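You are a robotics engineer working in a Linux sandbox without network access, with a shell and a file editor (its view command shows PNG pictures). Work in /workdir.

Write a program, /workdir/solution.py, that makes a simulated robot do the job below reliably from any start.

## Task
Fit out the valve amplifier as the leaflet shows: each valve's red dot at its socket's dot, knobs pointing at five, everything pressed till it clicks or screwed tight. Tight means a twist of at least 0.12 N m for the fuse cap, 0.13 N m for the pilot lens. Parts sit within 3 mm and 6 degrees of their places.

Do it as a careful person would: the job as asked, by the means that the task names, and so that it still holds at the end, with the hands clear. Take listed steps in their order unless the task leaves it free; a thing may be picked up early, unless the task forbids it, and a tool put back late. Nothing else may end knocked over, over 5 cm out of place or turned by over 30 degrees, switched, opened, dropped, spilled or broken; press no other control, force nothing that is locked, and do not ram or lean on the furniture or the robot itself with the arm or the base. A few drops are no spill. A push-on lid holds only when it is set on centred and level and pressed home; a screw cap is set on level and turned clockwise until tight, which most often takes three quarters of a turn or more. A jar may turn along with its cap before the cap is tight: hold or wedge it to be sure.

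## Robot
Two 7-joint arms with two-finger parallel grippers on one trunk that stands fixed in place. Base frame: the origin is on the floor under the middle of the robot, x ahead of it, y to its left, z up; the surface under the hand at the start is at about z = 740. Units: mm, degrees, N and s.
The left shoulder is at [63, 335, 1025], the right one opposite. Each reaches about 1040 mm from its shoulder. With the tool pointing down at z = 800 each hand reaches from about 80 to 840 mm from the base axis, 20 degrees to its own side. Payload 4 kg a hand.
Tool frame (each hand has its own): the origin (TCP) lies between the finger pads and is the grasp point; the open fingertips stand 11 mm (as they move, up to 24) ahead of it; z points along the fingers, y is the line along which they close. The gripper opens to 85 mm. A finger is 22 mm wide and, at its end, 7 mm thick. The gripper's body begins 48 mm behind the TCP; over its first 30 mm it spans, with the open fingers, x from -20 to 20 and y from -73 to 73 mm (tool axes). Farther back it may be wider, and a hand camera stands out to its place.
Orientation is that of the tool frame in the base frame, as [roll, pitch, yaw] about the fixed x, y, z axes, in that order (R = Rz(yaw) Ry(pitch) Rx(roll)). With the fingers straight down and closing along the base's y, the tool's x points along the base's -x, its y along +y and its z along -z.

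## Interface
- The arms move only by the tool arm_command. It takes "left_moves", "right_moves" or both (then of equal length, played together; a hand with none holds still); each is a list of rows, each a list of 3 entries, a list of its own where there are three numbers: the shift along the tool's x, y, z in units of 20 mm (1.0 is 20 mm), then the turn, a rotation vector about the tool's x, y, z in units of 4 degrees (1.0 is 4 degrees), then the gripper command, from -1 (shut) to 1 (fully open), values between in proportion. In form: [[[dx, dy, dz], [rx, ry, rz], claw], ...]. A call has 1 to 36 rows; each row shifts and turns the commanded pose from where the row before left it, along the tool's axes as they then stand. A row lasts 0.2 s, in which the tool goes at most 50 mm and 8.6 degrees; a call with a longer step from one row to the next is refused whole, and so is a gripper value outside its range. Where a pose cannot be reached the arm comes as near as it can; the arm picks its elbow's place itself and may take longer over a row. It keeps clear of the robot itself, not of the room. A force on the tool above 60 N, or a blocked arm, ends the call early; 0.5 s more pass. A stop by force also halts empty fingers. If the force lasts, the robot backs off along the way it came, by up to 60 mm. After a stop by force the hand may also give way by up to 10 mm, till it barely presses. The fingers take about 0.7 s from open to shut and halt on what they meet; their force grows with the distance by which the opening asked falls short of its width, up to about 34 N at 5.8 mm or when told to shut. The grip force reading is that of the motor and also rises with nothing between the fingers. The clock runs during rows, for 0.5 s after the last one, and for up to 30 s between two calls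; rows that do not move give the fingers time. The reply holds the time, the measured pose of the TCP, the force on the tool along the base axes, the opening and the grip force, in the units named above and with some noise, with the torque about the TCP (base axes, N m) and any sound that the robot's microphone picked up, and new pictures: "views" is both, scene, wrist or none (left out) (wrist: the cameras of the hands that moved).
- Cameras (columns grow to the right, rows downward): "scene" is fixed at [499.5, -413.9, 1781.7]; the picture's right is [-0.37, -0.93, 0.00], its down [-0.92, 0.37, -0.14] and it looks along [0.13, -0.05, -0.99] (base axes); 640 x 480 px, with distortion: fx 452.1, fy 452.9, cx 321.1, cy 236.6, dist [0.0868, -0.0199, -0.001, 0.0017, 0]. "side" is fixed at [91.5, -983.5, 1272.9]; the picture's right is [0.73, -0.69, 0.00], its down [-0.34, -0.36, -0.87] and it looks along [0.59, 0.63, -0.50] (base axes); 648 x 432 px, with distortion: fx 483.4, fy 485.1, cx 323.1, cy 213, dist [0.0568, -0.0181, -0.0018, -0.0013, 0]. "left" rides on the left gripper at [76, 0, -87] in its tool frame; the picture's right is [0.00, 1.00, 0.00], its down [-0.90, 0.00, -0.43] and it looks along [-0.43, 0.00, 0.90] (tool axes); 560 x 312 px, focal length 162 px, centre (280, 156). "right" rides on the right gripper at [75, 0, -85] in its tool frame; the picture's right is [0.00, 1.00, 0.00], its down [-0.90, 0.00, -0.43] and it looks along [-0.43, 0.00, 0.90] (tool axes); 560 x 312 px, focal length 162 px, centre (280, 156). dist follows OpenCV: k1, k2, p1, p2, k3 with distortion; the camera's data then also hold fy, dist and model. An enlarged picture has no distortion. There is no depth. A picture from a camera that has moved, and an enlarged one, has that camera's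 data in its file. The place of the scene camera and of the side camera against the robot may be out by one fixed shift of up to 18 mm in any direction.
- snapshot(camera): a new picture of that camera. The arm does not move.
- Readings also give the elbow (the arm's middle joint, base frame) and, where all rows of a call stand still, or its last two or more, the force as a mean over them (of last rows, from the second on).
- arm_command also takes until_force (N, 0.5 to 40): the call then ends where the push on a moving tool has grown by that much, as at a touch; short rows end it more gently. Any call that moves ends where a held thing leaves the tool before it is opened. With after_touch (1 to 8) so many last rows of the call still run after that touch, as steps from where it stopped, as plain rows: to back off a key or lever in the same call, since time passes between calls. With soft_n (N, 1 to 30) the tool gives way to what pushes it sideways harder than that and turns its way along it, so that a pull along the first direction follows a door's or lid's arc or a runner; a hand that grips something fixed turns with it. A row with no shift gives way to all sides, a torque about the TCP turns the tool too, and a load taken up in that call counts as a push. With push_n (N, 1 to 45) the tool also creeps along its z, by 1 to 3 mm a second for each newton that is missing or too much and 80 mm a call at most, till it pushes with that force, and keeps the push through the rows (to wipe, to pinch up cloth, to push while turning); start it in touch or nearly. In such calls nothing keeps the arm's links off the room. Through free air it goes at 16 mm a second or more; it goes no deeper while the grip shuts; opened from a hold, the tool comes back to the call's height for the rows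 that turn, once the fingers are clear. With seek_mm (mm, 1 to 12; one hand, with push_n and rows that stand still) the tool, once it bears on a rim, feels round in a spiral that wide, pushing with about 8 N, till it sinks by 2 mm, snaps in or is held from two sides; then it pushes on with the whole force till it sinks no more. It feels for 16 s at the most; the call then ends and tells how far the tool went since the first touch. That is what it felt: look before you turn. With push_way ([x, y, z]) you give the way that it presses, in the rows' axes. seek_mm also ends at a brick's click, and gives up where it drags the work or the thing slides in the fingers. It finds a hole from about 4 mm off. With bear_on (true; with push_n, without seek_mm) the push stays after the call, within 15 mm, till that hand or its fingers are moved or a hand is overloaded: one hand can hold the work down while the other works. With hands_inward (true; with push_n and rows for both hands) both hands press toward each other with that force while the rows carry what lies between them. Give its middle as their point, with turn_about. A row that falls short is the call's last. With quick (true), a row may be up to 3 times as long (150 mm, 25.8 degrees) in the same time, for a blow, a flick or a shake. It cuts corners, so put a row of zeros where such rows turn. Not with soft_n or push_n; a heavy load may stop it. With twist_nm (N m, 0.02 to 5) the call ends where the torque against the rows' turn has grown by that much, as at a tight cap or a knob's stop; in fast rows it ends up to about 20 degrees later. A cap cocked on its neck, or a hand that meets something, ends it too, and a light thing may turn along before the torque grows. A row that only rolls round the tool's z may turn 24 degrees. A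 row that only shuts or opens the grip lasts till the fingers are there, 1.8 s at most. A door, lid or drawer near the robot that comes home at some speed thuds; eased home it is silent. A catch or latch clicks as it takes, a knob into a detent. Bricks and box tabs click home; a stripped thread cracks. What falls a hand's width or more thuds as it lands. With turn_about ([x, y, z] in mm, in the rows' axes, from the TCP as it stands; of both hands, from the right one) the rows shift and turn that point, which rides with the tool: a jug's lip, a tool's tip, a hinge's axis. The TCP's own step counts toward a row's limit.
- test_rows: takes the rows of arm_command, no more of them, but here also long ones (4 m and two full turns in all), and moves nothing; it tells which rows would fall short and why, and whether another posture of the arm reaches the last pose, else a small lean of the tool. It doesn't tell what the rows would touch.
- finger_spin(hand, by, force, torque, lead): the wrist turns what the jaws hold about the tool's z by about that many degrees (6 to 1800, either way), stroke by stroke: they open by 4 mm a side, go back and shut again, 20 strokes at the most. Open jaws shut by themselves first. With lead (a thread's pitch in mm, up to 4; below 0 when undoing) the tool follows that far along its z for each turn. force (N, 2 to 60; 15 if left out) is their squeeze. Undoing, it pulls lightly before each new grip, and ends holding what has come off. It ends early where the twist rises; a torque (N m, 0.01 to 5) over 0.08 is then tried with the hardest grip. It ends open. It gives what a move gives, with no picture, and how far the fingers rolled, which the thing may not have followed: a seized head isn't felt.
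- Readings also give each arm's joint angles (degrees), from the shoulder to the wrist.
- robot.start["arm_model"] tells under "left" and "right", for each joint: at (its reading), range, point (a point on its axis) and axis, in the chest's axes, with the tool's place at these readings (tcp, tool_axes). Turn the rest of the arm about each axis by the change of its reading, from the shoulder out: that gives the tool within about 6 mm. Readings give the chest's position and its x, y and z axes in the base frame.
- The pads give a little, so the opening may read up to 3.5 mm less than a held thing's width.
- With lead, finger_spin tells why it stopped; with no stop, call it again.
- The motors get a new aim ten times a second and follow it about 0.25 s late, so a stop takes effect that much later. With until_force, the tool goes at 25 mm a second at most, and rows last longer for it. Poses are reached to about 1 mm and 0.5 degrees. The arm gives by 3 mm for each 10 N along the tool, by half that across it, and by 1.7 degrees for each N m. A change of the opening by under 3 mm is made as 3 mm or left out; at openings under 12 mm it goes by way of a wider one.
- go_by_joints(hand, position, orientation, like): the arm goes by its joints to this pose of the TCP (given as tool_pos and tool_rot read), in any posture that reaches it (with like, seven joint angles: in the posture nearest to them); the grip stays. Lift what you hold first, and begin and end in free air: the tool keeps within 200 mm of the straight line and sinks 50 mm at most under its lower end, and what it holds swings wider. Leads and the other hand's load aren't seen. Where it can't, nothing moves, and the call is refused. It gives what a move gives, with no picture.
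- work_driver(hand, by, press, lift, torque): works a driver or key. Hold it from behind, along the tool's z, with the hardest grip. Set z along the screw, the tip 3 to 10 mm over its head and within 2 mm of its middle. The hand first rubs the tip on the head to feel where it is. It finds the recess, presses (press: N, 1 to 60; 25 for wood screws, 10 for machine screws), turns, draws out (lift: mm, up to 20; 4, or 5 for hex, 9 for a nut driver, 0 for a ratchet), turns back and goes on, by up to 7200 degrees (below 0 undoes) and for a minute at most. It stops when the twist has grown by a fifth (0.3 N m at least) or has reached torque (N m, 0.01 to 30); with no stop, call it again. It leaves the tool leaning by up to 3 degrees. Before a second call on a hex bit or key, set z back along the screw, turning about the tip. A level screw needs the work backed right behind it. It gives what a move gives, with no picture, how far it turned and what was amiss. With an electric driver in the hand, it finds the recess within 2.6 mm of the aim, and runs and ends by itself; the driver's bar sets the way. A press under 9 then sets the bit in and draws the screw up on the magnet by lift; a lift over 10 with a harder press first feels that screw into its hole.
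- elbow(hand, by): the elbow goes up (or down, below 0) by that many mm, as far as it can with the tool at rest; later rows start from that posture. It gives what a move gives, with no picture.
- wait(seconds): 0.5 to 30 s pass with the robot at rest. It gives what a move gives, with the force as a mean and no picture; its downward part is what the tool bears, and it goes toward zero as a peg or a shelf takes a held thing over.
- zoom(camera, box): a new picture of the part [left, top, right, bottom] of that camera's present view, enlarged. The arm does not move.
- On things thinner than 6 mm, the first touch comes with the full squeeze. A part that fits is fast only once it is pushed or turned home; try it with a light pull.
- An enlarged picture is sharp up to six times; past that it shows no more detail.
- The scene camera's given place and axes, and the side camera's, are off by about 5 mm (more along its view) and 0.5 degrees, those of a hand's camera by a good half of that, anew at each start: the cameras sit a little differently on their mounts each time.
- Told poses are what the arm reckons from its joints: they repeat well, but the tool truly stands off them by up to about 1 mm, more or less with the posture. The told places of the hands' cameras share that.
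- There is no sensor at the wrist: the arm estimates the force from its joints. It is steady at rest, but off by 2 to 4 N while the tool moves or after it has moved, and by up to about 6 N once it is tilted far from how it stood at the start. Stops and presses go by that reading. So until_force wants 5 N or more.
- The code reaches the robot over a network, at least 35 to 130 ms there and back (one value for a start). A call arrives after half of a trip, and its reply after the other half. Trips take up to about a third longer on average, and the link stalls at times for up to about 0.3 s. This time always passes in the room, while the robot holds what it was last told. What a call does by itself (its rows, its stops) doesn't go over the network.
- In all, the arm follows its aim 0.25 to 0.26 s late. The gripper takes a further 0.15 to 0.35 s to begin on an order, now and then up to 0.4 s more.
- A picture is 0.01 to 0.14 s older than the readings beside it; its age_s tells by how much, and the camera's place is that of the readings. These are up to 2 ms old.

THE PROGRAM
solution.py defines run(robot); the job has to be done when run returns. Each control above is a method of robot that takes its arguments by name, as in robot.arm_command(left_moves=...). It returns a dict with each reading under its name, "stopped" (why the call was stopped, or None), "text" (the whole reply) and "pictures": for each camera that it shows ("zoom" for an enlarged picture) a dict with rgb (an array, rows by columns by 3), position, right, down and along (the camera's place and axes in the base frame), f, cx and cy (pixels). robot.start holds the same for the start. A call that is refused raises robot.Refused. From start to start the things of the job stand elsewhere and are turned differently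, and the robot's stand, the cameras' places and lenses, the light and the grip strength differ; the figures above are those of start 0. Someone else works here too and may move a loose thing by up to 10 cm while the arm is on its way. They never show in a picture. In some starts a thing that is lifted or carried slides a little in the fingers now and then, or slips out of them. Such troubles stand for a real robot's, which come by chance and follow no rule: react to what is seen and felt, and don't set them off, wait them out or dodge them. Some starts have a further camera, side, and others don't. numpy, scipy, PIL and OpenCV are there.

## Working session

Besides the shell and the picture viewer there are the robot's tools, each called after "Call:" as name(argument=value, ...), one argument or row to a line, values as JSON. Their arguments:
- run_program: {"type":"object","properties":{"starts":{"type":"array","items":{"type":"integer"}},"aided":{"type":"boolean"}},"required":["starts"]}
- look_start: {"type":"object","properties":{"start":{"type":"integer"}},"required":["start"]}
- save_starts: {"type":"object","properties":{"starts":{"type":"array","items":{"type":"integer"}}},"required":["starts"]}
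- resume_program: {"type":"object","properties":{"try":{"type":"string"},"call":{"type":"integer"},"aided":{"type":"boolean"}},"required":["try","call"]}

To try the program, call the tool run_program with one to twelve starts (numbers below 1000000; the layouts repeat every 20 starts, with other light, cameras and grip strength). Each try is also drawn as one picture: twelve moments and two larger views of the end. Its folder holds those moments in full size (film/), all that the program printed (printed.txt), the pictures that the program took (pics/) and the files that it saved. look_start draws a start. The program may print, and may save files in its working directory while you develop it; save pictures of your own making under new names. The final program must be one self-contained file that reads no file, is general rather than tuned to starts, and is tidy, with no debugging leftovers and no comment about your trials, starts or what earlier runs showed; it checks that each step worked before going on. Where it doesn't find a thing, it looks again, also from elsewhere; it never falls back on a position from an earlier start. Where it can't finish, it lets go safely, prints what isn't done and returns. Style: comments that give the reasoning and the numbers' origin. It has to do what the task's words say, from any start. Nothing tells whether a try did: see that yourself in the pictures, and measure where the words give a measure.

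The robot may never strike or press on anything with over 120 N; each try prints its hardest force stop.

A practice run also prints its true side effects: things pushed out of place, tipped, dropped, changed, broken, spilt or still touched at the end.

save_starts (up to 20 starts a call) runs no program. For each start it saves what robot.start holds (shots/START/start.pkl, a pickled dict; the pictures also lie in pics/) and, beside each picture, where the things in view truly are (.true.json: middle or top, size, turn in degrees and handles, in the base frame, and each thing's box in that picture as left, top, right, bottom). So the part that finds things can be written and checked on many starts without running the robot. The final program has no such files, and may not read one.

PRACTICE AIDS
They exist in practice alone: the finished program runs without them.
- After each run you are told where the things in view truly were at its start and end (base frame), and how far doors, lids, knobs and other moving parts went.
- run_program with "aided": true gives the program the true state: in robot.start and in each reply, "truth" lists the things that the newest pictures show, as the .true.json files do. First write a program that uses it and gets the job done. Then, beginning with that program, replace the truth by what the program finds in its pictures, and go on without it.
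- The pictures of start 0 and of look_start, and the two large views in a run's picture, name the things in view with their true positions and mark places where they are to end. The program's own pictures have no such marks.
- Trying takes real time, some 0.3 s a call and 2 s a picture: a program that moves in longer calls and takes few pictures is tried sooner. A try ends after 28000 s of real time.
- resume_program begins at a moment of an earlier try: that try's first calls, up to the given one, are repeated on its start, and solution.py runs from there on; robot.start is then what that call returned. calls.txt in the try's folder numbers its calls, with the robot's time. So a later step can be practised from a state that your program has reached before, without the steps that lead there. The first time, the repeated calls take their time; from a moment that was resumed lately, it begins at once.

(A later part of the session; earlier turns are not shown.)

```bash
cd /workdir && cat src/40_bench.py src/45_relief.py src/50_arm.py
```

```text
# ---------------------------------------------------------------- what stands where

HOLDERS = {RACK: 1, STAND: 1, FUSE_BLOCK: 1}
KIT = {RECTIFIER: 1, POWER: 2, PREAMP: 3, CAN: 3, LENS: 1, KNOB: 3, CAP: 1, BULB: 1, FUSE: 1}
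BIG_VALVES = [RECTIFIER, POWER]
# Holes in the holders: x, y and the height at which a part's foot rests in them.
HOLES = {RACK: [(BIG_VALVES, x, y, 8) for x in (-60, 0, 60) for y in (-28, 28)]
         + [([PREAMP], x, y, 14) for x in (-60, 0, 60) for y in (-28, 28)],
         FUSE_BLOCK: [([FUSE], x, 0, 4) for x in (-30, 30)], STAND: []}
MAP_CORNER, MAP_SIZE = vec(150, -1100), np.array([850, 1300])  # the right arm's part of the bench
LEAST_SCORE = 0.55  # true matches score 0.7 to 1.6


def upright(shape, foot, yaw=0.0):
    return Thing(shape, foot, turn(UP, yaw))


def lying(shape, under, azimuth):
    """On its side over the point `under`, with its top toward the azimuth."""
    axes = turn(UP, azimuth) @ turn([0, 1, 0], 90 + shape.droop)
    low = (shape.hull - UP * shape.length / 2) @ axes[2]
    return Thing(shape, under - UP * low.min() - axes[:, 2] * shape.length / 2, axes)


def covers(thing, points, border=0.0):
    """Which of the points lie over or under the thing."""
    outline = cv2.convexHull(thing.at(thing.shape.hull)[:, :2].astype(np.float32))[:, 0]
    outward = unit((np.roll(outline, -1, 0) - outline) @ [[0, -1], [1, 0]])
    covered = np.linalg.norm(points[:, :2] - thing.middle[:2], axis=1) < thing.shape.size + border
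    covered[covered] = (points[covered, :2] @ outward.T - np.sum(outward * outline, 1)).max(1) < border
    return covered


def overlap(one, other):
    """Whether two findings claim the same space. A part may stand in a holder or lie on it."""
    small, large = sorted((one, other), key=lambda t: t.shape.size)
    if large.shape in HOLDERS and small.shape not in HOLDERS:
        return small.foot[2] < large.foot[2] + 2 + small.shape.radius * (not small.standing) and covers(large, small.middle[None])[0]
    core = small.at(UP * np.linspace(0.25, 0.75, 3)[:, None] * small.shape.length)
    return covers(large, core, 0.6 * small.shape.radius * small.shape.turned).any()


def template(thing, count=40):
    """A few points of the thing as seen from above, and a ring of points just outside it."""
    skin, _ = thing.shape.seen_from(thing.local(thing.middle + 350 * UP))
    total = np.cumsum(skin[:, 4])
    skin = skin[np.searchsorted(total, spread(count, 1) * total[-1])]
    hull, ways = thing.at(thing.shape.hull), level(np.arange(16) * 22.5)
    middle = thing.at(skin[:, :3]).mean(0)
    outside = middle + ways * (((hull - middle) @ ways.T).max(0) + 3)[:, None]
    return thing.at(skin[:, :3]), skin[:, 3], outside


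def guesses(thing, yaws, spots, pictures, count):
    """Copies of the thing, which is given at the origin, on those spots and with those yaws at
    which its colours fit best."""
    inside, colours, outside = template(thing)
    core = np.argsort(np.linalg.norm(inside[:, :2], axis=1))[:12]
    main = np.bincount(colours[core].astype(int)).argmax()
    eyes = np.array([p.eye for p in pictures])
    slant = np.linalg.norm(spots[:, None, :2] - eyes[:, :2], axis=-1) / (eyes[:, 2] - spots[:, 2:])
    slant[~np.array([p.holds(spots + thing.middle, 12) for p in pictures]).T] = np.inf
    rows = [np.zeros((0, 5))]
    for i, picture in enumerate(pictures):
        mine = spots[(slant.argmin(1) == i) & np.isfinite(slant[:, i])]
        probe = np.r_[[[0, 0, 0]], level(np.arange(6) * 60.0) * min(thing.shape.radius / 2, 8)] + UP * inside[core, 2].mean()
        for part in np.array_split(mine, len(mine) // 20000 + 1) if len(mine) else []:
            part = part[picture.likeness(part[:, None] + probe, np.full(7, main)).mean(1) > -0.3]
            for yaw in yaws if len(part) else []:
                turning = turn(UP, yaw).T
                score = (picture.likeness(part[:, None] + inside @ turning, colours).mean(1)
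                         - 0.4 * picture.likeness(part[:, None] + outside @ turning, np.full(len(outside), main)).mean(1))
                rows.append(np.c_[part, 0 * score + yaw, score][score > 0.35])
    rows, found = np.concatenate(rows), []
    while len(rows) and len(found) < count:
        best = rows[rows[:, 4].argmax()]
        turning = turn(UP, best[3])
        found.append(Thing(thing.shape, best[:3] + turning @ thing.foot, turning @ thing.axes))
        apart = np.linalg.norm(rows[:, :2] - best[:2], axis=1) > max(0.8 * thing.shape.radius, 0.3 * thing.shape.length, 6)
        rows = rows[apart | (np.abs(wrap(rows[:, 3] - best[3])) > 50) & (not thing.standing)]
    return found


class Bench:
    """The chassis, the things that are known to be round it, and whatever else is in the way."""

    def __init__(self, chassis):
        self.chassis, self.level = chassis, chassis.foot[2] - PLATE
        self.ledge = Thing(LEDGE, chassis.foot, chassis.axes)
        self.loose, self.fitted, self.mistaken = [], [], []
        self.clutter, self.common = np.zeros(MAP_SIZE // 2, bool), None

    def things(self, *but):
        return [t for t in [self.chassis, self.ledge, *self.loose, *self.fitted] if t not in but]

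    def parts(self, *shapes):
        return [t for t in self.loose if t.shape in shapes]

    def missing(self, shape):
        return {**HOLDERS, **KIT}[shape] - sum(t.shape is shape for t in self.loose + self.fitted)

    def replace(self, old, new=None):
        self.loose = [t for t in self.loose if t is not old] + ([new] if new else [])

    def free_spots(self, step, leftmost):
        spots = self.chassis.at(np.insert(grid(np.arange(-470, 125, step), np.arange(-540, leftmost, step)), 2, -PLATE, 1))
        for thing in [self.chassis, *self.loose]:
            spots = spots[~covers(thing, spots)]
        return spots

    def refit(self, thing, pictures, step=2.0):
        """Fits the thing to the two pictures that look down on it most steeply."""
        pictures = [p for p in pictures if p.shows(np.array([thing.foot, thing.middle, thing.top])).all()]
        pictures.sort(key=lambda p: angle_between(p.eye - thing.middle, UP))
        return fit(thing, pictures[:2], self.things(thing, self.ledge), step=step, finest=0.25)

    def recognise(self, part, pictures):
        """The best reading of a part in close pictures. From afar, the two big valves look alike when
        they stand, and what lies may have been taken end for end."""
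        if part.standing:
            trials = [Thing(s, part.foot, part.axes) for s in (BIG_VALVES if part.shape in BIG_VALVES else [part.shape])]
        else:
            way, under = azimuth_of(part.axes[:, 2]), vec(*part.middle[:2], self.level)
            trials = [lying(part.shape, under + level(way) * slide, way + flip + skew)
                      for flip in (0, 180) for slide, skew in ((0, 0), (-8, 0), (8, 0), (0, -15), (0, 15))]
        return max((fit(t, pictures, self.things(part, self.ledge)) for t in trials), key=lambda t: t.score)

    def candidates(self, shape, pictures, widely):
        # From 390 mm left of the chassis on lie the guitar's own knobs, which look like parts from afar.
        count, leftmost = self.missing(shape) + 5, 540 if widely else 480 if shape in BIG_VALVES else 390
        if shape in HOLDERS:
            return guesses(upright(shape, 0 * UP), range(0, 180, 10), self.free_spots(5, leftmost), pictures, count)
        spots = self.free_spots(2.5, leftmost)
        found = [] if shape is FUSE else guesses(upright(shape, 0 * UP), [0] if shape.turned else range(0, 360, 20), spots, pictures, count)
        if shape.turned and shape not in (CAP, BULB, FUSE):
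            found += guesses(lying(shape, 0 * UP, 0), range(0, 360, 15), spots, pictures, 2 * count)
        holes = [holder.at(vec(*place)) + vec(*off, 0) for holder in self.parts(*HOLDERS)
                 for shapes, *place in HOLES[holder.shape] if shape in shapes for off in grid(*[(-4, -2, 0, 2, 4)] * 2)]
        return found + (guesses(upright(shape, 0 * UP), [0], np.array(holes), pictures, count) if holes else [])

    def search(self, pictures, widely=False):
        """Adds the best matches for the missing things. Large and plain ones go first, since a small
        part also matches a patch of a large one; the two big valves compete with each other."""
        for shapes in ([RACK], [STAND], [FUSE_BLOCK], [LENS], [KNOB], [CAN], BIG_VALVES, [PREAMP], [CAP], [BULB], [FUSE]):
            found = [self.refit(t, pictures, 4.0 if shape in HOLDERS else 2.0) for shape in shapes if self.missing(shape) > 0
                     for t in self.candidates(shape, pictures, widely)
                     if not any(overlap(t, o) for o in self.loose + [m for m in self.mistaken if m.shape is shape])]
            for thing in sorted(found, key=lambda t: -t.score):
                if thing.score < LEAST_SCORE or self.missing(thing.shape) < 1 or any(overlap(thing, t) for t in self.loose):
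                    continue
                if thing.shape.dot and thing.standing and not with_dot(thing, pictures):
                    continue
                self.loose.append(thing)
                if thing.shape is STAND:
                    self.loose = [t for t in self.loose if t.shape is not RAIL] + [
                        upright(RAIL, thing.at(vec(x, 0, 4)), thing.yaw + 90) for x in (-24, 24)]

    def gone(self, pictures, *but):
        """The known things that these pictures show plainly not to be where they were."""
        found = []
        for thing in self.parts(*HOLDERS, *KIT):
            sights = [Sight(thing, p, self.things(thing, self.ledge)) for p in pictures
                      if thing not in but and p.holds(thing.middle) and angle_between(p.eye - thing.middle, UP) < 45]
            plain = [s.picture for s in sights if s.share > 0.7]
            if plain:
                now = self.refit(thing, plain, 1.0)
                if -1 < now.score < LEAST_SCORE - 0.2 or np.linalg.norm(now.middle - thing.middle) > 4:
                    found.append(thing)
        return found

    def map_clutter(self, pictures):
        """The bench and the mats are the common colours; any other patch is something standing there."""
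        cells = np.insert(grid(*[np.arange(0, n, 2) for n in MAP_SIZE]) + MAP_CORNER + 0.5, 2, self.level + 12, 1)
        slant = np.array([np.where(p.holds(cells), np.linalg.norm(unit(p.eye - cells)[:, :2], axis=1), 1) for p in pictures])
        views = []
        for i, picture in enumerate(pictures):
            mine = np.flatnonzero((slant.argmin(0) == i) & (slant[i] < 0.55))
            mine = mine[:len(mine) // 100 * 100]
            if len(mine):
                colour = picture.tones(cells[mine].reshape(-1, 100, 3)).reshape(-1, 3)[:, 1:]
                views.append((picture, mine, tuple(np.clip(colour * 50 + 50, 0, 99).astype(int).T)))
        if self.common is None:
            counts = np.zeros((100, 100))
            for picture, mine, (a, b) in views:
                np.add.at(counts, (a[::7], b[::7]), picture.shows(cells[mine[::7]], self.things()))
            self.common = ndimage.binary_dilation(counts > 0.002 * counts.sum(), iterations=2)
        odd = self.clutter.ravel().copy()
        for picture, mine, bins in views:
            odd[mine] = ~self.common[bins]
            mine = mine[odd[mine]]
            odd[mine] = picture.shows(cells[mine], self.things())
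        for thing in self.loose:
            odd[odd] = ~covers(thing, cells[odd], 4)
        self.clutter = ndimage.binary_opening(odd.reshape(self.clutter.shape), np.ones((3, 3)))
@functools.lru_cache(64)
def heights_of(thing):
    """For each solid of the thing: the map's cells under it and the height of its top there."""
    found = []
    for solid in thing.shape.solids:
        corners = thing.at(solid.corners)[:, :2] - MAP_CORNER
        low, high = np.clip([corners.min(0), corners.max(0) + 2], 0, MAP_SIZE).astype(int)
        cells = grid(np.arange(low[0], high[0]), np.arange(low[1], high[1]))
        enter, leave = solid.crossing(thing.local(np.insert(cells + MAP_CORNER, 2, 0, 1)), thing.axes[2:])
        found.append((tuple(cells[leave > enter].astype(int).T), leave[leave > enter]))
    return found


class Relief:
    """Heights above the bench in cells of 1 mm, grown sideways by each of MARGINS. What is above
    them is clear, and stays clear on the way straight up."""

    MARGINS = (1, 2, 3, 5, 10)

    def __init__(self, level_z, things=(), clutter=None):
        self.level = float(level_z)
        heights = np.zeros(MAP_SIZE, np.uint8)
        if clutter is not None:
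            heights[:] = 25 * np.kron(clutter, np.ones((2, 2), np.uint8))  # the guitar's knobs and their block
            heights[:, -150:] = 100  # the guitar
        for thing in things:
            for cells, top in heights_of(thing):
                heights[cells] = np.maximum(heights[cells], np.clip(np.ceil(top - level_z), 0, 255))
        self.grown = {m: cv2.dilate(heights, cv2.getStructuringElement(cv2.MORPH_ELLIPSE, (2 * m + 1,) * 2)) for m in self.MARGINS}

    def under(self, points, margin):
        cells = np.clip(np.rint(points[..., :2] - MAP_CORNER.astype(np.float32)).astype(np.int32), 0, MAP_SIZE - 1)
        return self.level + self.grown[margin][cells[..., 0], cells[..., 1]]

    def gaps(self, points, positions, axes, margin):
        """For each tool pose, how far the tool's points are above the grown relief."""
        gaps = []
        for i in range(0, len(positions), 100):
            placed = np.float32(points) @ np.float32(axes[i:i + 100].transpose(0, 2, 1)) + np.float32(positions[i:i + 100, None])
            gaps += list((placed[..., 2] - self.under(placed, margin)).min(1))
        return np.array(gaps)

    def room(self, points, positions, axes):
        """For each tool pose, the widest margin (up to 5) that it keeps; 0 if it would touch."""
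        room, clear = np.zeros(len(positions)), np.arange(len(positions))
        for margin in self.MARGINS[:-1]:
            clear = clear[self.gaps(points, positions[clear], axes[clear], margin) > 1 + 0.2 * margin]
            room[clear] = margin
        return room
# ---------------------------------------------------------------- the arm


def fingertip(width):
    """How far the fingertips stand ahead of the TCP: they swing on links 57 mm long."""
    return np.sqrt(57.15 ** 2 - (width / 2 - 5.5) ** 2) - 32.5


@functools.lru_cache(None)
def fingers(width):
    tip, solids = fingertip(width), []
    for side in (-1, 1):
        for half, thickness, back in ((11, 8, (0, 18)), (11, 11, (18, 28)), (12, 14, (28, 38)), (18, 32, (38, 62))):
            solids.append(block((-half, half), (side * width / 2, side * (width / 2 + thickness)),
                                (tip - back[1], tip - back[0]), step=3 if half < 18 else 6))
    return Shape("fingers", *solids)


# The gripper's body, the wrist and the camera, in the tool's frame.
BODY = Shape("hand", block((-20, 20), (-66, 66), (-95, -48)), drum(-360, -78, 47), block((40, 100), (-26, 26), (-115, -72)))


def hand_points(*widths):
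    return np.concatenate([BODY.hull[::3]] + [fingers(round(w)).hull for w in widths])


class Arm:
    """The right arm. Rows are steps from the pose last asked for, so that pose is kept in `aim`."""

    def __init__(self, robot):
        self.robot, self.camera = robot, Camera()
        self.read(robot.start)
        self.aim, self.opening = (self.position, self.axes), self.width
        self.first = Picture(robot.start["pictures"]["right"], self.camera)
        self.eye, self.eye_axes = (self.first.eye - self.position) @ self.axes, self.axes.T @ self.first.axes
        model, chest = robot.start["arm_model"]["right"], np.array(robot.start["chest position"])
        base, shoulder, _, elbow, _, wrist, _ = np.array(model["point"])
        shoulder = vec(*base[:2], shoulder[2])
        self.shoulder = chest + shoulder @ np.array(robot.start["chest axes"])
        self.links = np.linalg.norm([elbow - shoulder, wrist - elbow, model["tcp"] - wrist], axis=1)

    def read(self, reply):
        self.position = np.array(reply["right_tool_pos"], float)
        self.axes = Rotation.from_euler("xyz", reply["right_tool_rot"], degrees=True).as_matrix()
        self.width, self.force = reply["right_width"], np.array(reply["right_force"])
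        self.stopped, self.text = reply["stopped"] or "", reply["text"]
        return reply

    def wrist_joints(self, positions, axes):
        """Reach to spare, and about the last three joints' angles with the elbow up."""
        upper, fore, hand = self.links
        fingers_way = axes[..., 2]
        line = positions - hand * fingers_way - self.shoulder
        distance = np.linalg.norm(line, axis=-1, keepdims=True)
        side = unit(np.cross(UP, line))
        bend = np.arccos(np.clip((distance ** 2 + fore ** 2 - upper ** 2) / (2 * distance * fore), -1, 1))
        forearm = unit(line) * np.cos(bend) + np.cross(side, unit(line)) * np.sin(bend)
        hinge = unit(np.cross(forearm, fingers_way))

        def angle(a, b, about):
            return np.degrees(np.arctan2(np.sum(np.cross(a, b) * about, -1), np.sum(a * b, -1)))

        spare = np.minimum(upper + fore - distance[..., 0], distance[..., 0] - 270)
        return spare, angle(side, hinge, -forearm), angle(forearm, fingers_way, hinge), angle(hinge, -axes[..., 1], -fingers_way)

    def reaches(self, positions, axes, slack=1.0):
        """The limits are 175, 117 and 175 degrees; the arm picks its elbow itself, hence the margins."""
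        spare, q5, q6, q7 = self.wrist_joints(positions, axes)
        return (spare > 5 * slack) & (np.abs(q5) < 125 - 15 * slack) & (q6 > 18 + 8 * slack) & (q6 < 116 - 4 * slack) & (np.abs(q7) < 170 - 15 * slack)

    def send(self, rows, **options):
        claw = float(np.clip(self.opening / 42.5 - 1, -1, 1))
        self.read(self.robot.arm_command(right_moves=[[*row, claw] for row in rows], views="none", **options))
        if self.stopped or "push_n" in options:
            self.aim = self.position, self.axes

    def rest(self, rows=1, **options):
        self.send([[[0, 0, 0], [0, 0, 0]]] * rows, **options)

    def follow(self, poses, step=40.0, **options):
        """Goes through the poses in straight lines. Returns False if a stop ended that early."""
        rows, (position, axes) = [], self.aim
        for goal, goal_axes in poses:
            turning = Rotation.from_matrix(axes.T @ goal_axes).as_rotvec()
            n = int(max(np.linalg.norm(goal - position) / step, np.degrees(np.linalg.norm(turning)) / 8.4)) + 1
            for _ in range(n):
                rows.append([(axes.T @ (goal - position) / n / 20).tolist(), (np.degrees(turning) / n / 4).tolist()])
                axes = axes @ Rotation.from_rotvec(turning / n).as_matrix()
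            position = goal
        rows += [[[0, 0, 0], [0, 0, 0]]] * 2  # the arm is still creeping half a second after its last step
        for first in range(0, len(rows), 36):
            self.send(rows[first:first + 36], **options)
            if self.stopped:
                return False
        # The joints stick by up to 0.7 mm either way, so a reading corrects the aim only in part.
        error = Rotation.from_matrix(self.axes @ axes.T).as_rotvec()
        share = 0.3 if np.linalg.norm(self.position - position) < 4 and np.linalg.norm(error) < 0.04 else 1.0
        self.aim = position + share * (self.position - position), Rotation.from_rotvec(share * error).as_matrix() @ axes
        return True

    def go(self, position, axes=None, step=40.0, **options):
        """A short straight move that has to arrive."""
        if not self.follow([(position, self.aim[1] if axes is None else axes)], step, **options):
            raise Trouble(self.stopped)

    def by_joints(self, position, axes):
        """Goes to the pose in a fresh posture, when rows have led a joint to its limit."""
        line, (_, q5, q6, q7) = position - self.shoulder, self.wrist_joints(position, axes)
        self.read(self.robot.go_by_joints(
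            hand="right", position=position.tolist(), orientation=Rotation.from_matrix(axes).as_euler("xyz", degrees=True).tolist(),
            like=[float(q) for q in (azimuth_of(line), 45, 0, 70, q5, q6, q7)]))
        self.aim = self.position, self.axes

    def feel(self, position, force=6.0):
        """Creeps toward the position; tells whether it touched something on the way."""
        return not self.follow([(position, self.aim[1])], 2.0, until_force=force)

    def press(self, force, rows=10, **options):
        """Pushes straight down, giving way sideways so that the part finds its own line."""
        self.rest(rows, push_n=force, push_way=(self.axes.T @ -UP).tolist(), **options)

    def grip(self, opening):
        self.opening = opening
        self.rest()

    def picture(self, point=None, across=170.0):
        """An enlarged picture that is `across` mm high at the point."""
        seen = ((point - self.position) @ self.axes - self.eye) @ self.eye_axes
        scale, whole = self.first.f / max(seen[2], 1), vec(*self.first.rgb.shape[1::-1])
        half = whole / 2 * np.clip(across * scale / whole[1], 1 / 6, 1)
        middle = np.clip(self.first.centre + scale * seen[:2], half, whole - half)
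        reply = self.robot.zoom(camera="right", box=[*(middle - half).tolist(), *(middle + half).tolist()])
        return Picture(reply["pictures"]["zoom"], self.camera, Thing(fingers(round(self.width)), self.position, self.axes))
```

```bash
cd /workdir && cat src/55_holds.py src/60_looking.py; cat dev/kit.py; cat mk.sh; cat dev/all.sh; cat dev/t5.py
```

```text
# ---------------------------------------------------------------- ways to hold a part

# width: between the pads. depths: of the fingertips below the top, the best first. home: the
# foot's height over the plate when fitted. entry: how much higher it begins to go in. push: the
# force that takes it home. ending: how one knows that it is there.
Handling = collections.namedtuple("Handling", "width depths home entry push ending")
HANDLING = {
    RECTIFIER: Handling(29, (34, 28, 22), 1.8, 12, 30, "click"),
    POWER: Handling(31, (34, 28, 22), 1.8, 12, 30, "click"),
    PREAMP: Handling(21, (28, 22, 17), 1.5, 14, 22, "click"),
    CAN: Handling(29, (26, 20), 4.5, 54, 22, "click"),
    KNOB: Handling(12, (9, 7), 4, 12, 18, "click"),
    BULB: Handling(10.5, (11, 9), 0, 10, 10, "depth"),
    FUSE: Handling(6.3, (8, 6), -11.5, 21, 8, "depth"),
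    CAP: Handling(19.5, (11,), 3.2, 19, 6, "tight"),
    LENS: Handling(19, (18, 15), 3, 23, 6, "tight"),
}
GAPS = (3.5, 6, 10)  # between each open finger and the part

# A hold in the part's frame: the hand's heading and pitch, the height at which the fingers' line
# crosses the axis, and how far the tips reach past that.
Hold = collections.namedtuple("Hold", "heading pitch height past opening")


def tool_pose(part, heading, pitch, height, past, opening=None):
    axes = part.axes @ attitude(heading, pitch)
    behind = fingertip(HANDLING[part.shape].width) - np.asarray(past)
    return part.at(np.multiply.outer(height, UP)) - axes[..., 2] * behind[..., None], axes


def way_in(axes):
    """The steepest direction, upward, that leaves the part midway between the fingers."""
    return unit(UP - axes[..., 1] * axes[..., 2:, 1])


def choices_of(part):
    """The headings, the (pitch, height, past) rows and what each costs.

    The closing line stays square to the part's axis, or the part would be tilted by the pads. A
    valve feels eight-sided, with a corner at its dot, and turns in the fingers unless held by two flats."""
    shape = part.shape
    if part.standing:
        headings = np.arange(0, 360, 15) if shape.turned else vec(0, 180)
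        headings = np.arange(22.5, 360, 45) if shape.dot else headings
        pitch, depth = grid((0, 8, -8, 12, -12, 16, -16, 20, -20, 26, -26, 34, -34, 44, -44), HANDLING[shape].depths).T
        past = np.minimum(10, 0.4 * depth)
        return headings, 0 * headings, np.c_[pitch, shape.length - depth + past, past], np.abs(pitch) / 12 - depth / 10
    # Lying, the part's x axis points down. The hand must lean toward the top, so that its wrist is
    # still above the bench when the part has been stood up.
    headings = vec(0, 15, -15, 30, -30, 180, 165, 195, 150, 210)
    pitch, share, past = grid((80, 70, 62, 54, 45, -30, -45, -60), (0.3, 0.42, 0.55, 0.68, 0.8), (8, 5, 2.5, 0.5)).T
    cost = np.abs(np.abs(pitch) - 65) / 15 + 6 * np.abs(share - 0.55) + np.exp(1 - past / 2.5)
    beyond = (1 - share) * shape.length * np.cos(np.radians(pitch)) + shape.radius + past - fingertip(HANDLING[shape].width)
    fits = (beyond < 44) & (np.minimum(share, 1 - share) * shape.length > 11)  # clear of the palm, and well on the pads
    return headings, np.abs(wrap(2 * headings)) / 30, np.c_[pitch, share * shape.length, past][fits], cost[fits]


def rate_holds(part, headings, kinds, arm, relief):
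    """For each heading and kind: what it costs (infinite where the hand can't be) and the best opening."""
    positions, axes = tool_pose(part, headings[:, None], *kinds.T)
    costs, openings = np.full(positions.shape[:2], np.inf), np.zeros(positions.shape[:2])
    width = HANDLING[part.shape].width
    trial = arm.reaches(positions, axes) & arm.reaches(positions + 60 * UP, axes, 0.5)
    trial[trial] = relief.room(hand_points(width), positions[trial], axes[trial]) > 0
    for gap in GAPS:
        points, room = hand_points(width, width + 2 * gap), np.zeros(trial.shape)
        room[trial] = relief.room(points, positions[trial], axes[trial])
        tilted = (room > 0) & (np.abs(axes[..., 2, 1]) > 0.1)
        room[tilted] = np.minimum(room[tilted], relief.room(points, positions[tilted] + 25 * way_in(axes[tilted]), axes[tilted]))
        # Things are placed to about a millimetre, so the first few millimetres of room count most.
        cost = 10 / np.maximum(room, 1e-9) + 8 / gap
        better = (room > 0) & (cost < costs)
        costs[better], openings[better] = cost[better], width + 2 * gap
    return costs + np.abs(wrap(azimuth_of(axes[..., 1].T).T + 90)) / 120, openings
# ---------------------------------------------------------------- getting about and looking


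def red_dots(picture):
    """The middles of the small round red patches, in pixels."""
    r, g = np.float32(picture.rgb.transpose(2, 0, 1)[:2])
    count, labels, boxes, _ = cv2.connectedComponentsWithStats(np.uint8((r - g > 0.3 * (r + g + 10)) & (r > 90)))
    found = []
    for i in range(1, count):
        x, y, w, h, area = boxes[i]
        if area >= max(12, 0.6 * w * h) and min(x, y) > 3 and x + w < r.shape[1] - 3 and y + h < r.shape[0] - 3:
            near = np.s_[y - 3:y + h + 3, x - 3:x + w + 3]
            redness, inside = (r - g)[near], labels[near] == i
            weight = ramp(redness, np.median(redness[~inside]), np.percentile(redness[inside], 70))
            found.append(vec(*ndimage.center_of_mass(weight * ndimage.binary_dilation(inside, iterations=2))[::-1]) + (x - 3, y - 3))
    return np.array(found).reshape(-1, 2)


def chassis_in(pictures, level_z):
    """The chassis, from the pattern of the six red dots at its sockets; None if no picture has it."""
    best, least = None, 6 * 4.0
    for picture in pictures:
        dots = picture.on_level(red_dots(picture), level_z + PLATE)
        for first, third in itertools.permutations(dots, 2):
            guess = upright(CHASSIS, 0 * UP, azimuth_of(first - third) - 90)
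            guess.foot = (first + third) / 2 - guess.at(SOCKET_DOTS[1])
            misfit = np.linalg.norm(guess.at(SOCKET_DOTS)[:, None] - dots, axis=-1).min(1).sum()
            if misfit < least and abs(guess.yaw) < 90:  # the pattern is the same from behind
                best, least = guess, misfit
    return best


def calibrate(chassis, pictures, camera):
    """Finds the chassis' place and the camera's error together, from the dots seen from all round."""
    seen = []
    for picture in pictures:
        pixels = red_dots(picture)
        off = np.linalg.norm(picture.on_level(pixels, chassis.foot[2])[:, None] - chassis.at(SOCKET_DOTS), axis=-1)
        if (off.min(1) < 16).any():
            seen.append((picture, pixels[off.min(1) < 16], off.argmin(1)[off.min(1) < 16]))

    def misses(x):
        dots = upright(CHASSIS, x[6:9], x[9]).at(SOCKET_DOTS)
        for picture in pictures:
            picture.correct(x[:6])
        return np.concatenate([(p.on_level(pixels, x[8]) - dots[which])[:, :2].ravel() for p, pixels, which in seen])

    result = least_squares(misses, np.r_[camera.error, chassis.foot, chassis.yaw], loss="soft_l1", f_scale=0.3)
    if len(seen) < 4 or np.median(np.abs(misses(result.x))) > 1:
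        raise Trouble("the sockets' dots don't agree between the pictures")
    camera.error, chassis = result.x[:6], upright(CHASSIS, result.x[6:9], result.x[9])
    # The plate is the colour reference: a warm grey, with 5 % more red and 14 % less blue than green.
    plate = chassis.at(np.insert(grid(np.arange(-90, 20, 6), np.arange(-170, 170, 6)), 2, 0, 1))
    colours = [p.rgb[tuple(np.int32(p.pixels(plate[p.shows(plate)])).T[::-1])] for p, _, _ in seen]
    camera.neutral = (np.median(np.concatenate(colours), 0) + 3) * np.exp([-0.05, 0, 0.145])
    return chassis


class Scout:
    """Moves the hand about above the bench and keeps the knowledge of the bench up to date."""

    def __init__(self, robot):
        self.robot, self.arm = robot, Arm(robot)
        self.bench, self.held, self.reliefs = None, None, {}

    def relief(self, *but):
        if not self.bench:
            return Relief(740)  # the level that the robot is told
        key = (*self.bench.things(*but), self.bench.clutter.tobytes())
        if key not in self.reliefs:
            self.reliefs = {**dict(list(self.reliefs.items())[-3:]), key: Relief(self.bench.level, key[:-1], self.bench.clutter)}
        return self.reliefs[key]

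    def route(self, start, end, points, relief):
        """Poses that lead from above one pose to above the other, 22 mm clear of everything. The
        hand may turn either way round, and tilt early or late, to keep within its joints."""
        begin, finish = angles_of(start[1]), angles_of(end[1])
        short = wrap(finish[0] - begin[0])
        for swing, power in itertools.product((short, short - np.sign(short) * 360), (1, 3, 1 / 3)):
            change = vec(swing, *(finish - begin)[1:])
            t = np.linspace(0, 1, int(max(np.linalg.norm(end[0] - start[0]) / 30, np.abs(change).sum() / 7)) + 2)
            axes = np.array([attitude(*begin + change * [s, s ** power, s ** power]) for s in t])
            positions = start[0] + t[:, None] * (end[0] - start[0])
            low = positions[:, 2] + (points @ axes[:, 2].T).min(0) - relief.level - 25  # above a stray lying part
            z = positions[:, 2] + np.maximum(0, 22 - np.minimum(relief.gaps(points, positions, axes, 10), low))
            z = ndimage.maximum_filter1d(z, 3)
            positions[:, 2] = np.minimum(np.maximum.accumulate(z), np.maximum.accumulate(z[::-1])[::-1])
            last_joint = self.arm.wrist_joints(positions, axes)[3]
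            if self.arm.reaches(positions, axes, 0)[1:].all() and np.abs(np.diff(last_joint)).max() < 90:
                return list(zip(positions, axes))
        return None

    def travel(self, position, axes, *but):
        """Straight up, across, and straight down to the pose."""
        arm, relief = self.arm, self.relief(*but)
        points = hand_points(arm.width)
        if self.held:
            points = np.r_[points, self.held.at(self.held.shape.hull[::3])]
        poses = self.route(arm.aim, (position, axes), points, relief)
        if not poses:
            middle = (arm.shoulder + vec(450, -150, -50), attitude(-20, 10))  # the middle of the arm's ranges
            legs = self.route(arm.aim, middle, points, relief), self.route(middle, (position, axes), points, relief)
            if not all(legs):
                raise Trouble("the arm has no way there")
            poses = legs[0] + legs[1]
        if not arm.follow(poses, 45):
            raise Trouble(arm.stopped)
        if np.linalg.norm(arm.position - poses[-1][0]) > 6 or Rotation.from_matrix(arm.axes @ axes.T).magnitude() > 0.06:
            arm.by_joints(*poses[-1])
        if np.linalg.norm(arm.aim[0] - position) > 1:
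            arm.go(position, axes, 25)

    def look(self, point, across, *offsets, heading=0):
        """A picture of the point, with the camera at about the first of these offsets from it that
        can be had. Farther off and nearer to the robot will do where the arm must."""
        arm = self.arm
        inward = -level(azimuth_of(point - arm.shoulder))
        choices = grid(range(len(offsets)), (1, 1.2, 1.5), (0, 40, 90, 160), range(-180, 180, 30), (-10, 5, 15, 25, 35, 45))
        eyes = point + np.array(offsets)[choices[:, 0].astype(int)] * choices[:, 1:2] + inward * choices[:, 2:3]
        known = {tuple(a): attitude(*a) for a in np.unique(choices[:, 3:], axis=0)}
        axes = np.array([known[tuple(a)] for a in choices[:, 3:]])
        positions = eyes - axes @ arm.eye
        seen = np.einsum("ni,nij->nj", unit(point - eyes), axes) @ arm.eye_axes
        # The fingers begin 12 degrees below the picture's middle.
        good = arm.reaches(positions, axes) & (seen[:, 1] < 0.03) & (seen[:, 2] > 0.85)
        cost = choices[:, :3] @ [1, 3, 0.03] + np.abs(wrap(choices[:, 3] - heading)) / (150 - 120 * bool(heading)) + np.abs(choices[:, 4] - 15) / 40
        for i in sorted(np.flatnonzero(good), key=lambda i: cost[i]):
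            if self.relief().gaps(hand_points(arm.width), positions[i:i + 1], axes[i:i + 1], 10)[0] > 22:
                self.travel(positions[i], axes[i])
                return arm.picture(point, across)
        raise Trouble("the camera can't get there")

    def sweep(self, shift=0.0):
        """Twelve pictures from 350 mm up that cover the right arm's part of the bench."""
        self.arm.grip(85)
        z = self.bench.level if self.bench else 740
        return [self.look(vec(x + shift, y + shift, z), 300, 360 * UP)
                for x, ys in ((430, 1), (600, -1), (770, 1)) for y in (-830, -600, -370, -140)[::ys]]

    def find_chassis(self):
        for shift in (0, -50, 40):
            pictures = self.sweep(shift)
            chassis = chassis_in(pictures, 740)
            if chassis:
                break
        else:
            raise Trouble("the chassis is not to be seen")
        self.bench, middle = Bench(chassis), chassis.at(SOCKET_DOTS.mean(0))
        # Turning the camera shows its sideways error; near and slanting views its error in depth.
        close = [self.look(middle, 150, vec(*offset), heading=heading) for heading, offset in (
            (0, (0, 0, 240)), (60, (0, 20, 240)), (-90, (0, -20, 240)), (0, (0, 0, 175)), (0, (55, 0, 240)))]
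        self.bench = Bench(calibrate(chassis, pictures + close, self.arm.camera))
        self.bench.update(pictures)
from data import load,mont
import pickle,time,sys
from prog import *
np.set_printoptions(precision=2,suppress=True,linewidth=200)
cal=pickle.load(open('/workdir/dev/cal.pkl','rb'))
BYNAME={'rectifier valve':RECTIFIER,'power valve':POWER,'preamp valve':PREAMP,'shield can':CAN,'pilot bulb':BULB,'fuse':FUSE,'pilot lens':LENS,'fuse cap':CAP,'pointer knob':KNOB}
def setup(i):
    L,T=load(i); cam=Camera(); cam.error=cal[i][:6]; ch=Thing(CHASSIS,cal[i][6:9],turn(UP,cal[i][9]))
    P=[Picture(p,cam) for p in L]
    for p,d in zip(P,L): p.tag=d['tag']; p.thing=d.get('thing')
    pts=ch.at(np.c_[grid(np.arange(-90,20,6),np.arange(-170,170,6)),np.zeros(19*57)]); c=[]
    for p in P[:12]:
        uv=p.pixels(pts[p.holds(pts)]).round().astype(int); c.append(p.rgb[uv[:,1],uv[:,0]])
    cam.neutral=(np.median(np.concatenate(c),0)+3)*np.exp([-.05,0,.145])
    return P,T,ch
def overlay(p,things,k=2,others=()):
    im=cv2.resize(p.rgb[:,:,::-1],None,fx=k,fy=k,interpolation=cv2.INTER_CUBIC)
    for t in things:
        s=Sight(t,p,[o for o in others if o is not t])
        for u in (p.pixels(t.at(s.edges[:,:3]))+.5)*k-.5: cv2.circle(im,tuple((u*16).astype(int)),12,(0,255,0),-1,cv2.LINE_AA,4)
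    return im
def cropped(p,t,n=220,others=(),marg=1.25):
    c=p.pixels(t.middle); k=p.f/((t.middle-p.eye)@p.axes[:,2])*max(t.shape.size,14)*marg*2/n
    M=np.array([[k,0,c[0]-k*n/2],[0,k,c[1]-k*n/2]])
    im=cv2.warpAffine(p.rgb,M,(n,n),flags=cv2.WARP_INVERSE_MAP|cv2.INTER_CUBIC)[:,:,::-1].copy()
    s=Sight(t,p,others)
    for u in (p.pixels(t.at(s.edges[:,:3]))-M[:,2])/k: cv2.circle(im,tuple(map(int,u*16)),8,(0,255,0),-1,cv2.LINE_AA,4)
    cv2.putText(im,'%s %.2f'%(t.shape.name[:8],t.score),(2,12),0,.45,(0,255,255),1)
    return im
def wire(im,p,t,k=1,col=(0,255,0),solids=None):
    for s in (solids or t.shape.solids):
        c=t.at(s.corners); n=len(c)//2
        for i in range(n):
            for a,b in ((i,(i+1)%n),(n+i,n+(i+1)%n))+(((i,n+i),) if n<9 else ()):
                if min((c[a]-p.eye)@p.axes[:,2],(c[b]-p.eye)@p.axes[:,2])<5: continue
                u=((p.pixels(c[[a,b]])+.5)*k-.5)*16
                if np.abs(u).max()<1e6: cv2.line(im,tuple(map(int,u[0])),tuple(map(int,u[1])),col,1,cv2.LINE_AA,4)
    return im
def big(p,k): return cv2.resize(p.rgb[:,:,::-1],None,fx=k,fy=k,interpolation=cv2.INTER_CUBIC)
DROOP={RECTIFIER:3.5,POWER:2,PREAMP:1}
def lying0(sh,xy,az,z=740):
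    R=turn(UP,az)@turn([0,1,0],90+DROOP.get(sh,0)); return Thing(sh,vec(*xy,z+sh.radius-(0.5 if sh in(POWER,RECTIFIER) else 0))-R[:,2]*sh.length/2,R)
def from_truth(t,p,bench):
    sh=BYNAME[t['name']]; c=vec(*t['centre'])+[-.5,-.7,0]
    if t['tilt']>45: H=[lying0(sh,c[:2],a,bench) for a in ((t['yaw']+90,t['yaw']-90) if 'valve' in sh.name else range(0,360,15))]
    else: H=[Thing(sh,vec(*c[:2],t['foot_top_z'][0]-740+bench+(1 if 'valve' in sh.name else 0)),turn(UP,t['yaw']+(90 if sh is KNOB else -90)))]
    H=sorted(H,key=lambda h:-Sight(h,p,()).scores(h.foot[None],h.axes[None],1.5)[0])[:2]
    return max([fit(h,[p],step=1) for h in H],key=lambda f:f.score)
def sweep_of(run):
    L=pickle.load(open(f'/workdir/runs/{run}/log.pkl','rb')); err,neu,foot,yaw=L.pop(); cam=Camera(); cam.error=err; cam.neutral=neu
    return [Picture(d,cam,Thing(fingers(round(d['w'])),d['tp'],d['tR'])) for d in L], upright(CHASSIS,foot,yaw)
def compare(B,T):
    out=[]; used=set()
    for t in T:
        n=t['name'].replace('glass fuse','fuse')
        if n not in BYNAME: continue
        c=vec(*t['centre']); m=[x for x in B.parts(BYNAME[n]) if np.linalg.norm(x.middle-c)<(10 if 'lens' in n else 5)]
        if not m: out.append('MISS %s %s t%d'%(n,t['centre'],t['tilt']))
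        else:
            used.add(id(m[0]))
            if m[0].score<0.75: out.append('low %s %.2f'%(n,m[0].score))
    for x in B.parts(*KIT):
        if id(x) not in used and any(BYNAME.get(t['name'].replace('glass fuse','fuse')) is x.shape for t in T): out.append('EXTRA %s %s %s %.2f'%(x.shape.name,x.middle.round(),x.standing,x.score))
    out+=['none:'+s.name for s in {**HOLDERS,**KIT} if B.missing(s)]
    return out
import glob,json,os
def raw_pics(run):
    out=[]
    for f in sorted(glob.glob(f'/workdir/runs/{run}/pics/*_zoom.json')):
        d=json.load(open(f)); d['rgb']=cv2.imread(f[:-4]+'png')[:,:,::-1].copy(); out.append(d)
    return out
SWEEPS={int(r.split('start')[-1])%20:os.path.basename(r) for r in glob.glob('/workdir/runs/02[012]_start*')}
def sweep_of(run,n=17):
    run=SWEEPS.get(run,run); cam=Camera(); P=[Picture(d,cam) for d in raw_pics(run)[:n]]
    for p in P:
        R=p.told_axes@np.array([[0,-.902,-.431],[1,0,0],[0,-.431,.902]]).T; p.hand=Thing(fingers(85),p.told_eye-R@vec(75,0,-85),R)
    return P,calibrate(chassis_in(P[:12],740),P,cam)
ALL={s.name:s for s in [*HOLDERS,*KIT,RAIL]}
def bench(i):
    L,cl,foot,yaw=pickle.load(open(f'/workdir/dev/bench{i}.pkl','rb')); B=Bench(upright(CHASSIS,foot,yaw)); B.clutter=cl
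    B.loose=[Thing(ALL[n],f,a) for n,f,a,s in L]; return B
class FakeRobot:
    def __init__(s,i=0): s.start=pickle.load(open(f'/workdir/shots/{i}/start.pkl','rb'))
#!/bin/bash
# solution.py = src/*.py ; with an argument, exp/ARG.py is appended (dev hooks / experiments)
cd /workdir
python3 - "$@" <<'PY'
import glob,sys
parts=[open(f).read().strip('\n') for f in sorted(glob.glob('src/*.py'))]
text='\n\n\n'.join(parts)+'\n'
open('dev/prog.py','w').write(text)
for a in sys.argv[1:]: text+='\n\n'+open(f'exp/{a}.py').read()
open('solution.py','w').write(text)
PY
#!/bin/bash
cd /workdir/dev; export OMP_NUM_THREADS=1 OPENBLAS_NUM_THREADS=1
python3 $1 0 1 2 3 4 5 6 7 8 9 > /tmp/o1 2>&1 & python3 $1 10 11 12 13 14 15 16 17 18 19 > /tmp/o2 2>&1; wait; cat /tmp/o1 /tmp/o2
from kit import *
for i in map(int,sys.argv[1:]):
    P,ch=sweep_of(i); T=load(i)[1]; S=P[:12]; B=Bench(ch); t0=time.time()
    B.search(S); Q=setup(i)[0][17:]; ch_=[]
    for t in B.parts(*KIT):   # stand-in for the close looks
        pics=sorted([p for p in P if p.shows(np.array([t.foot,t.top])).all()],key=lambda p:angle_between(p.eye-t.middle,UP))[:3]
        cl=[q for q in Q if q.holds(t.middle,60) and np.linalg.norm(q.eye-t.middle)<260 and i!=4]
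        n=B.recognise(t,cl[:1]+pics[:2] if t.standing else cl[:1] or pics[:2]); B.replace(t,n)
        if n.shape is not t.shape: ch_.append(t.shape.name)
    B.search(S); B.map_clutter(S); t1=time.time()
    print(i,'%.1f'%(t1-t0),[round(float(x.score),2) for x in B.loose if x.shape in HOLDERS],[o for o in compare(B,T) if 'lens' not in o[:16]],ch_,flush=True)
    pickle.dump(([(x.shape.name,x.foot,x.axes,x.score) for x in B.loose],B.clutter,ch.foot,ch.yaw),open(f'/workdir/dev/bench{i}.pkl','wb'))
```

```bash
cd /workdir; cat exp/e14.py; ls exp dev runs
```

```text
import pickle,time
np.set_printoptions(precision=2,suppress=True,linewidth=200)
def say(*a): print(*a,file=open('log.txt','a'))
def run(robot):
    s=robot.start; R=Rotation.from_euler('xyz',s['left_tool_rot'],degrees=True).as_matrix()
    robot.arm_command(left_moves=[[list(map(float,R.T@(vec(380,480,1080)-s['left_tool_pos'])/16/20)),[0,0,0],1]]*16,views='none')
    LOG=[]; TR={}
    class Rb:
        def __getattr__(s,n): return getattr(robot,n)
        def zoom(s,**k):
            r=robot.zoom(**k); a=J.arm; LOG.append(dict(r['pictures']['zoom'],tp=a.position,tR=a.axes,w=a.width))
            say(a.position,angles_of(a.axes),np.array(a.wrist_joints(a.position,a.axes)),[l for l in a.text.split('\n') if 'right_joint' in l or 'clock' in l],time.time()%1000)
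            return r
    J=Scout(Rb()); Bench.update=lambda *a:0
    J.find_chassis(); say(J.arm.camera.error,J.arm.camera.neutral,J.bench.chassis.foot,J.bench.chassis.yaw)
    LOG.append((J.arm.camera.error,J.arm.camera.neutral,J.bench.chassis.foot,J.bench.chassis.yaw)); pickle.dump(LOG,open('log.pkl','wb'))
dev:
all.sh
bench0.pkl
bench1.pkl
bench10.pkl
bench11.pkl
bench12.pkl
bench13.pkl
bench14.pkl
bench15.pkl
bench16.pkl
bench17.pkl
bench18.pkl
bench19.pkl
bench2.pkl
bench3.pkl
bench4.pkl
bench5.pkl
bench6.pkl
bench7.pkl
bench8.pkl
bench9.pkl
cal.pkl
cal0.py
cal1.py
col.py
crops.py
data.py
grey.py
kit.py
ov.py
prof.py
prof2.py
prog.py
t1.py
t10.py
t11.py
t12.py
t13.py
t14.py
t2.py
t3.py
t4.py
t5.py
t6.py
t7.py
t8.py
t9.py

exp:
ba.py
ba2.py
circ.py
e1.py
e10.py
e11.py
e12.py
e13.py
e14.py
e2.py
e3.py
e4.py
e5.py
e6.py
e7.py
e8.py
e9.py
he0.npy
lib.py
m1.py

runs:
002_start0
003_start0
004_start0
005_start0
006_start0
007_start0
008_start0
009_start0
010_start0
011_start0
012_start0
013_start0
014_start100
014_start101
015_start120
015_start121
015_start122
015_start123
015_start124
015_start125
015_start126
015_start127
015_start128
015_start129
016_start130
016_start131
016_start132
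016_start133
016_start134
016_start135
016_start136
016_start137
016_start138
016_start139
017_start140
018_start140
019_start141
020_start141
021_start142
021_start143
021_start144
021_start145
021_start146
021_start147
021_start148
021_start149
021_start150
021_start151
022_start152
022_start153
022_start154
022_start155
022_start156
022_start157
022_start158
022_start159
022_start160
```

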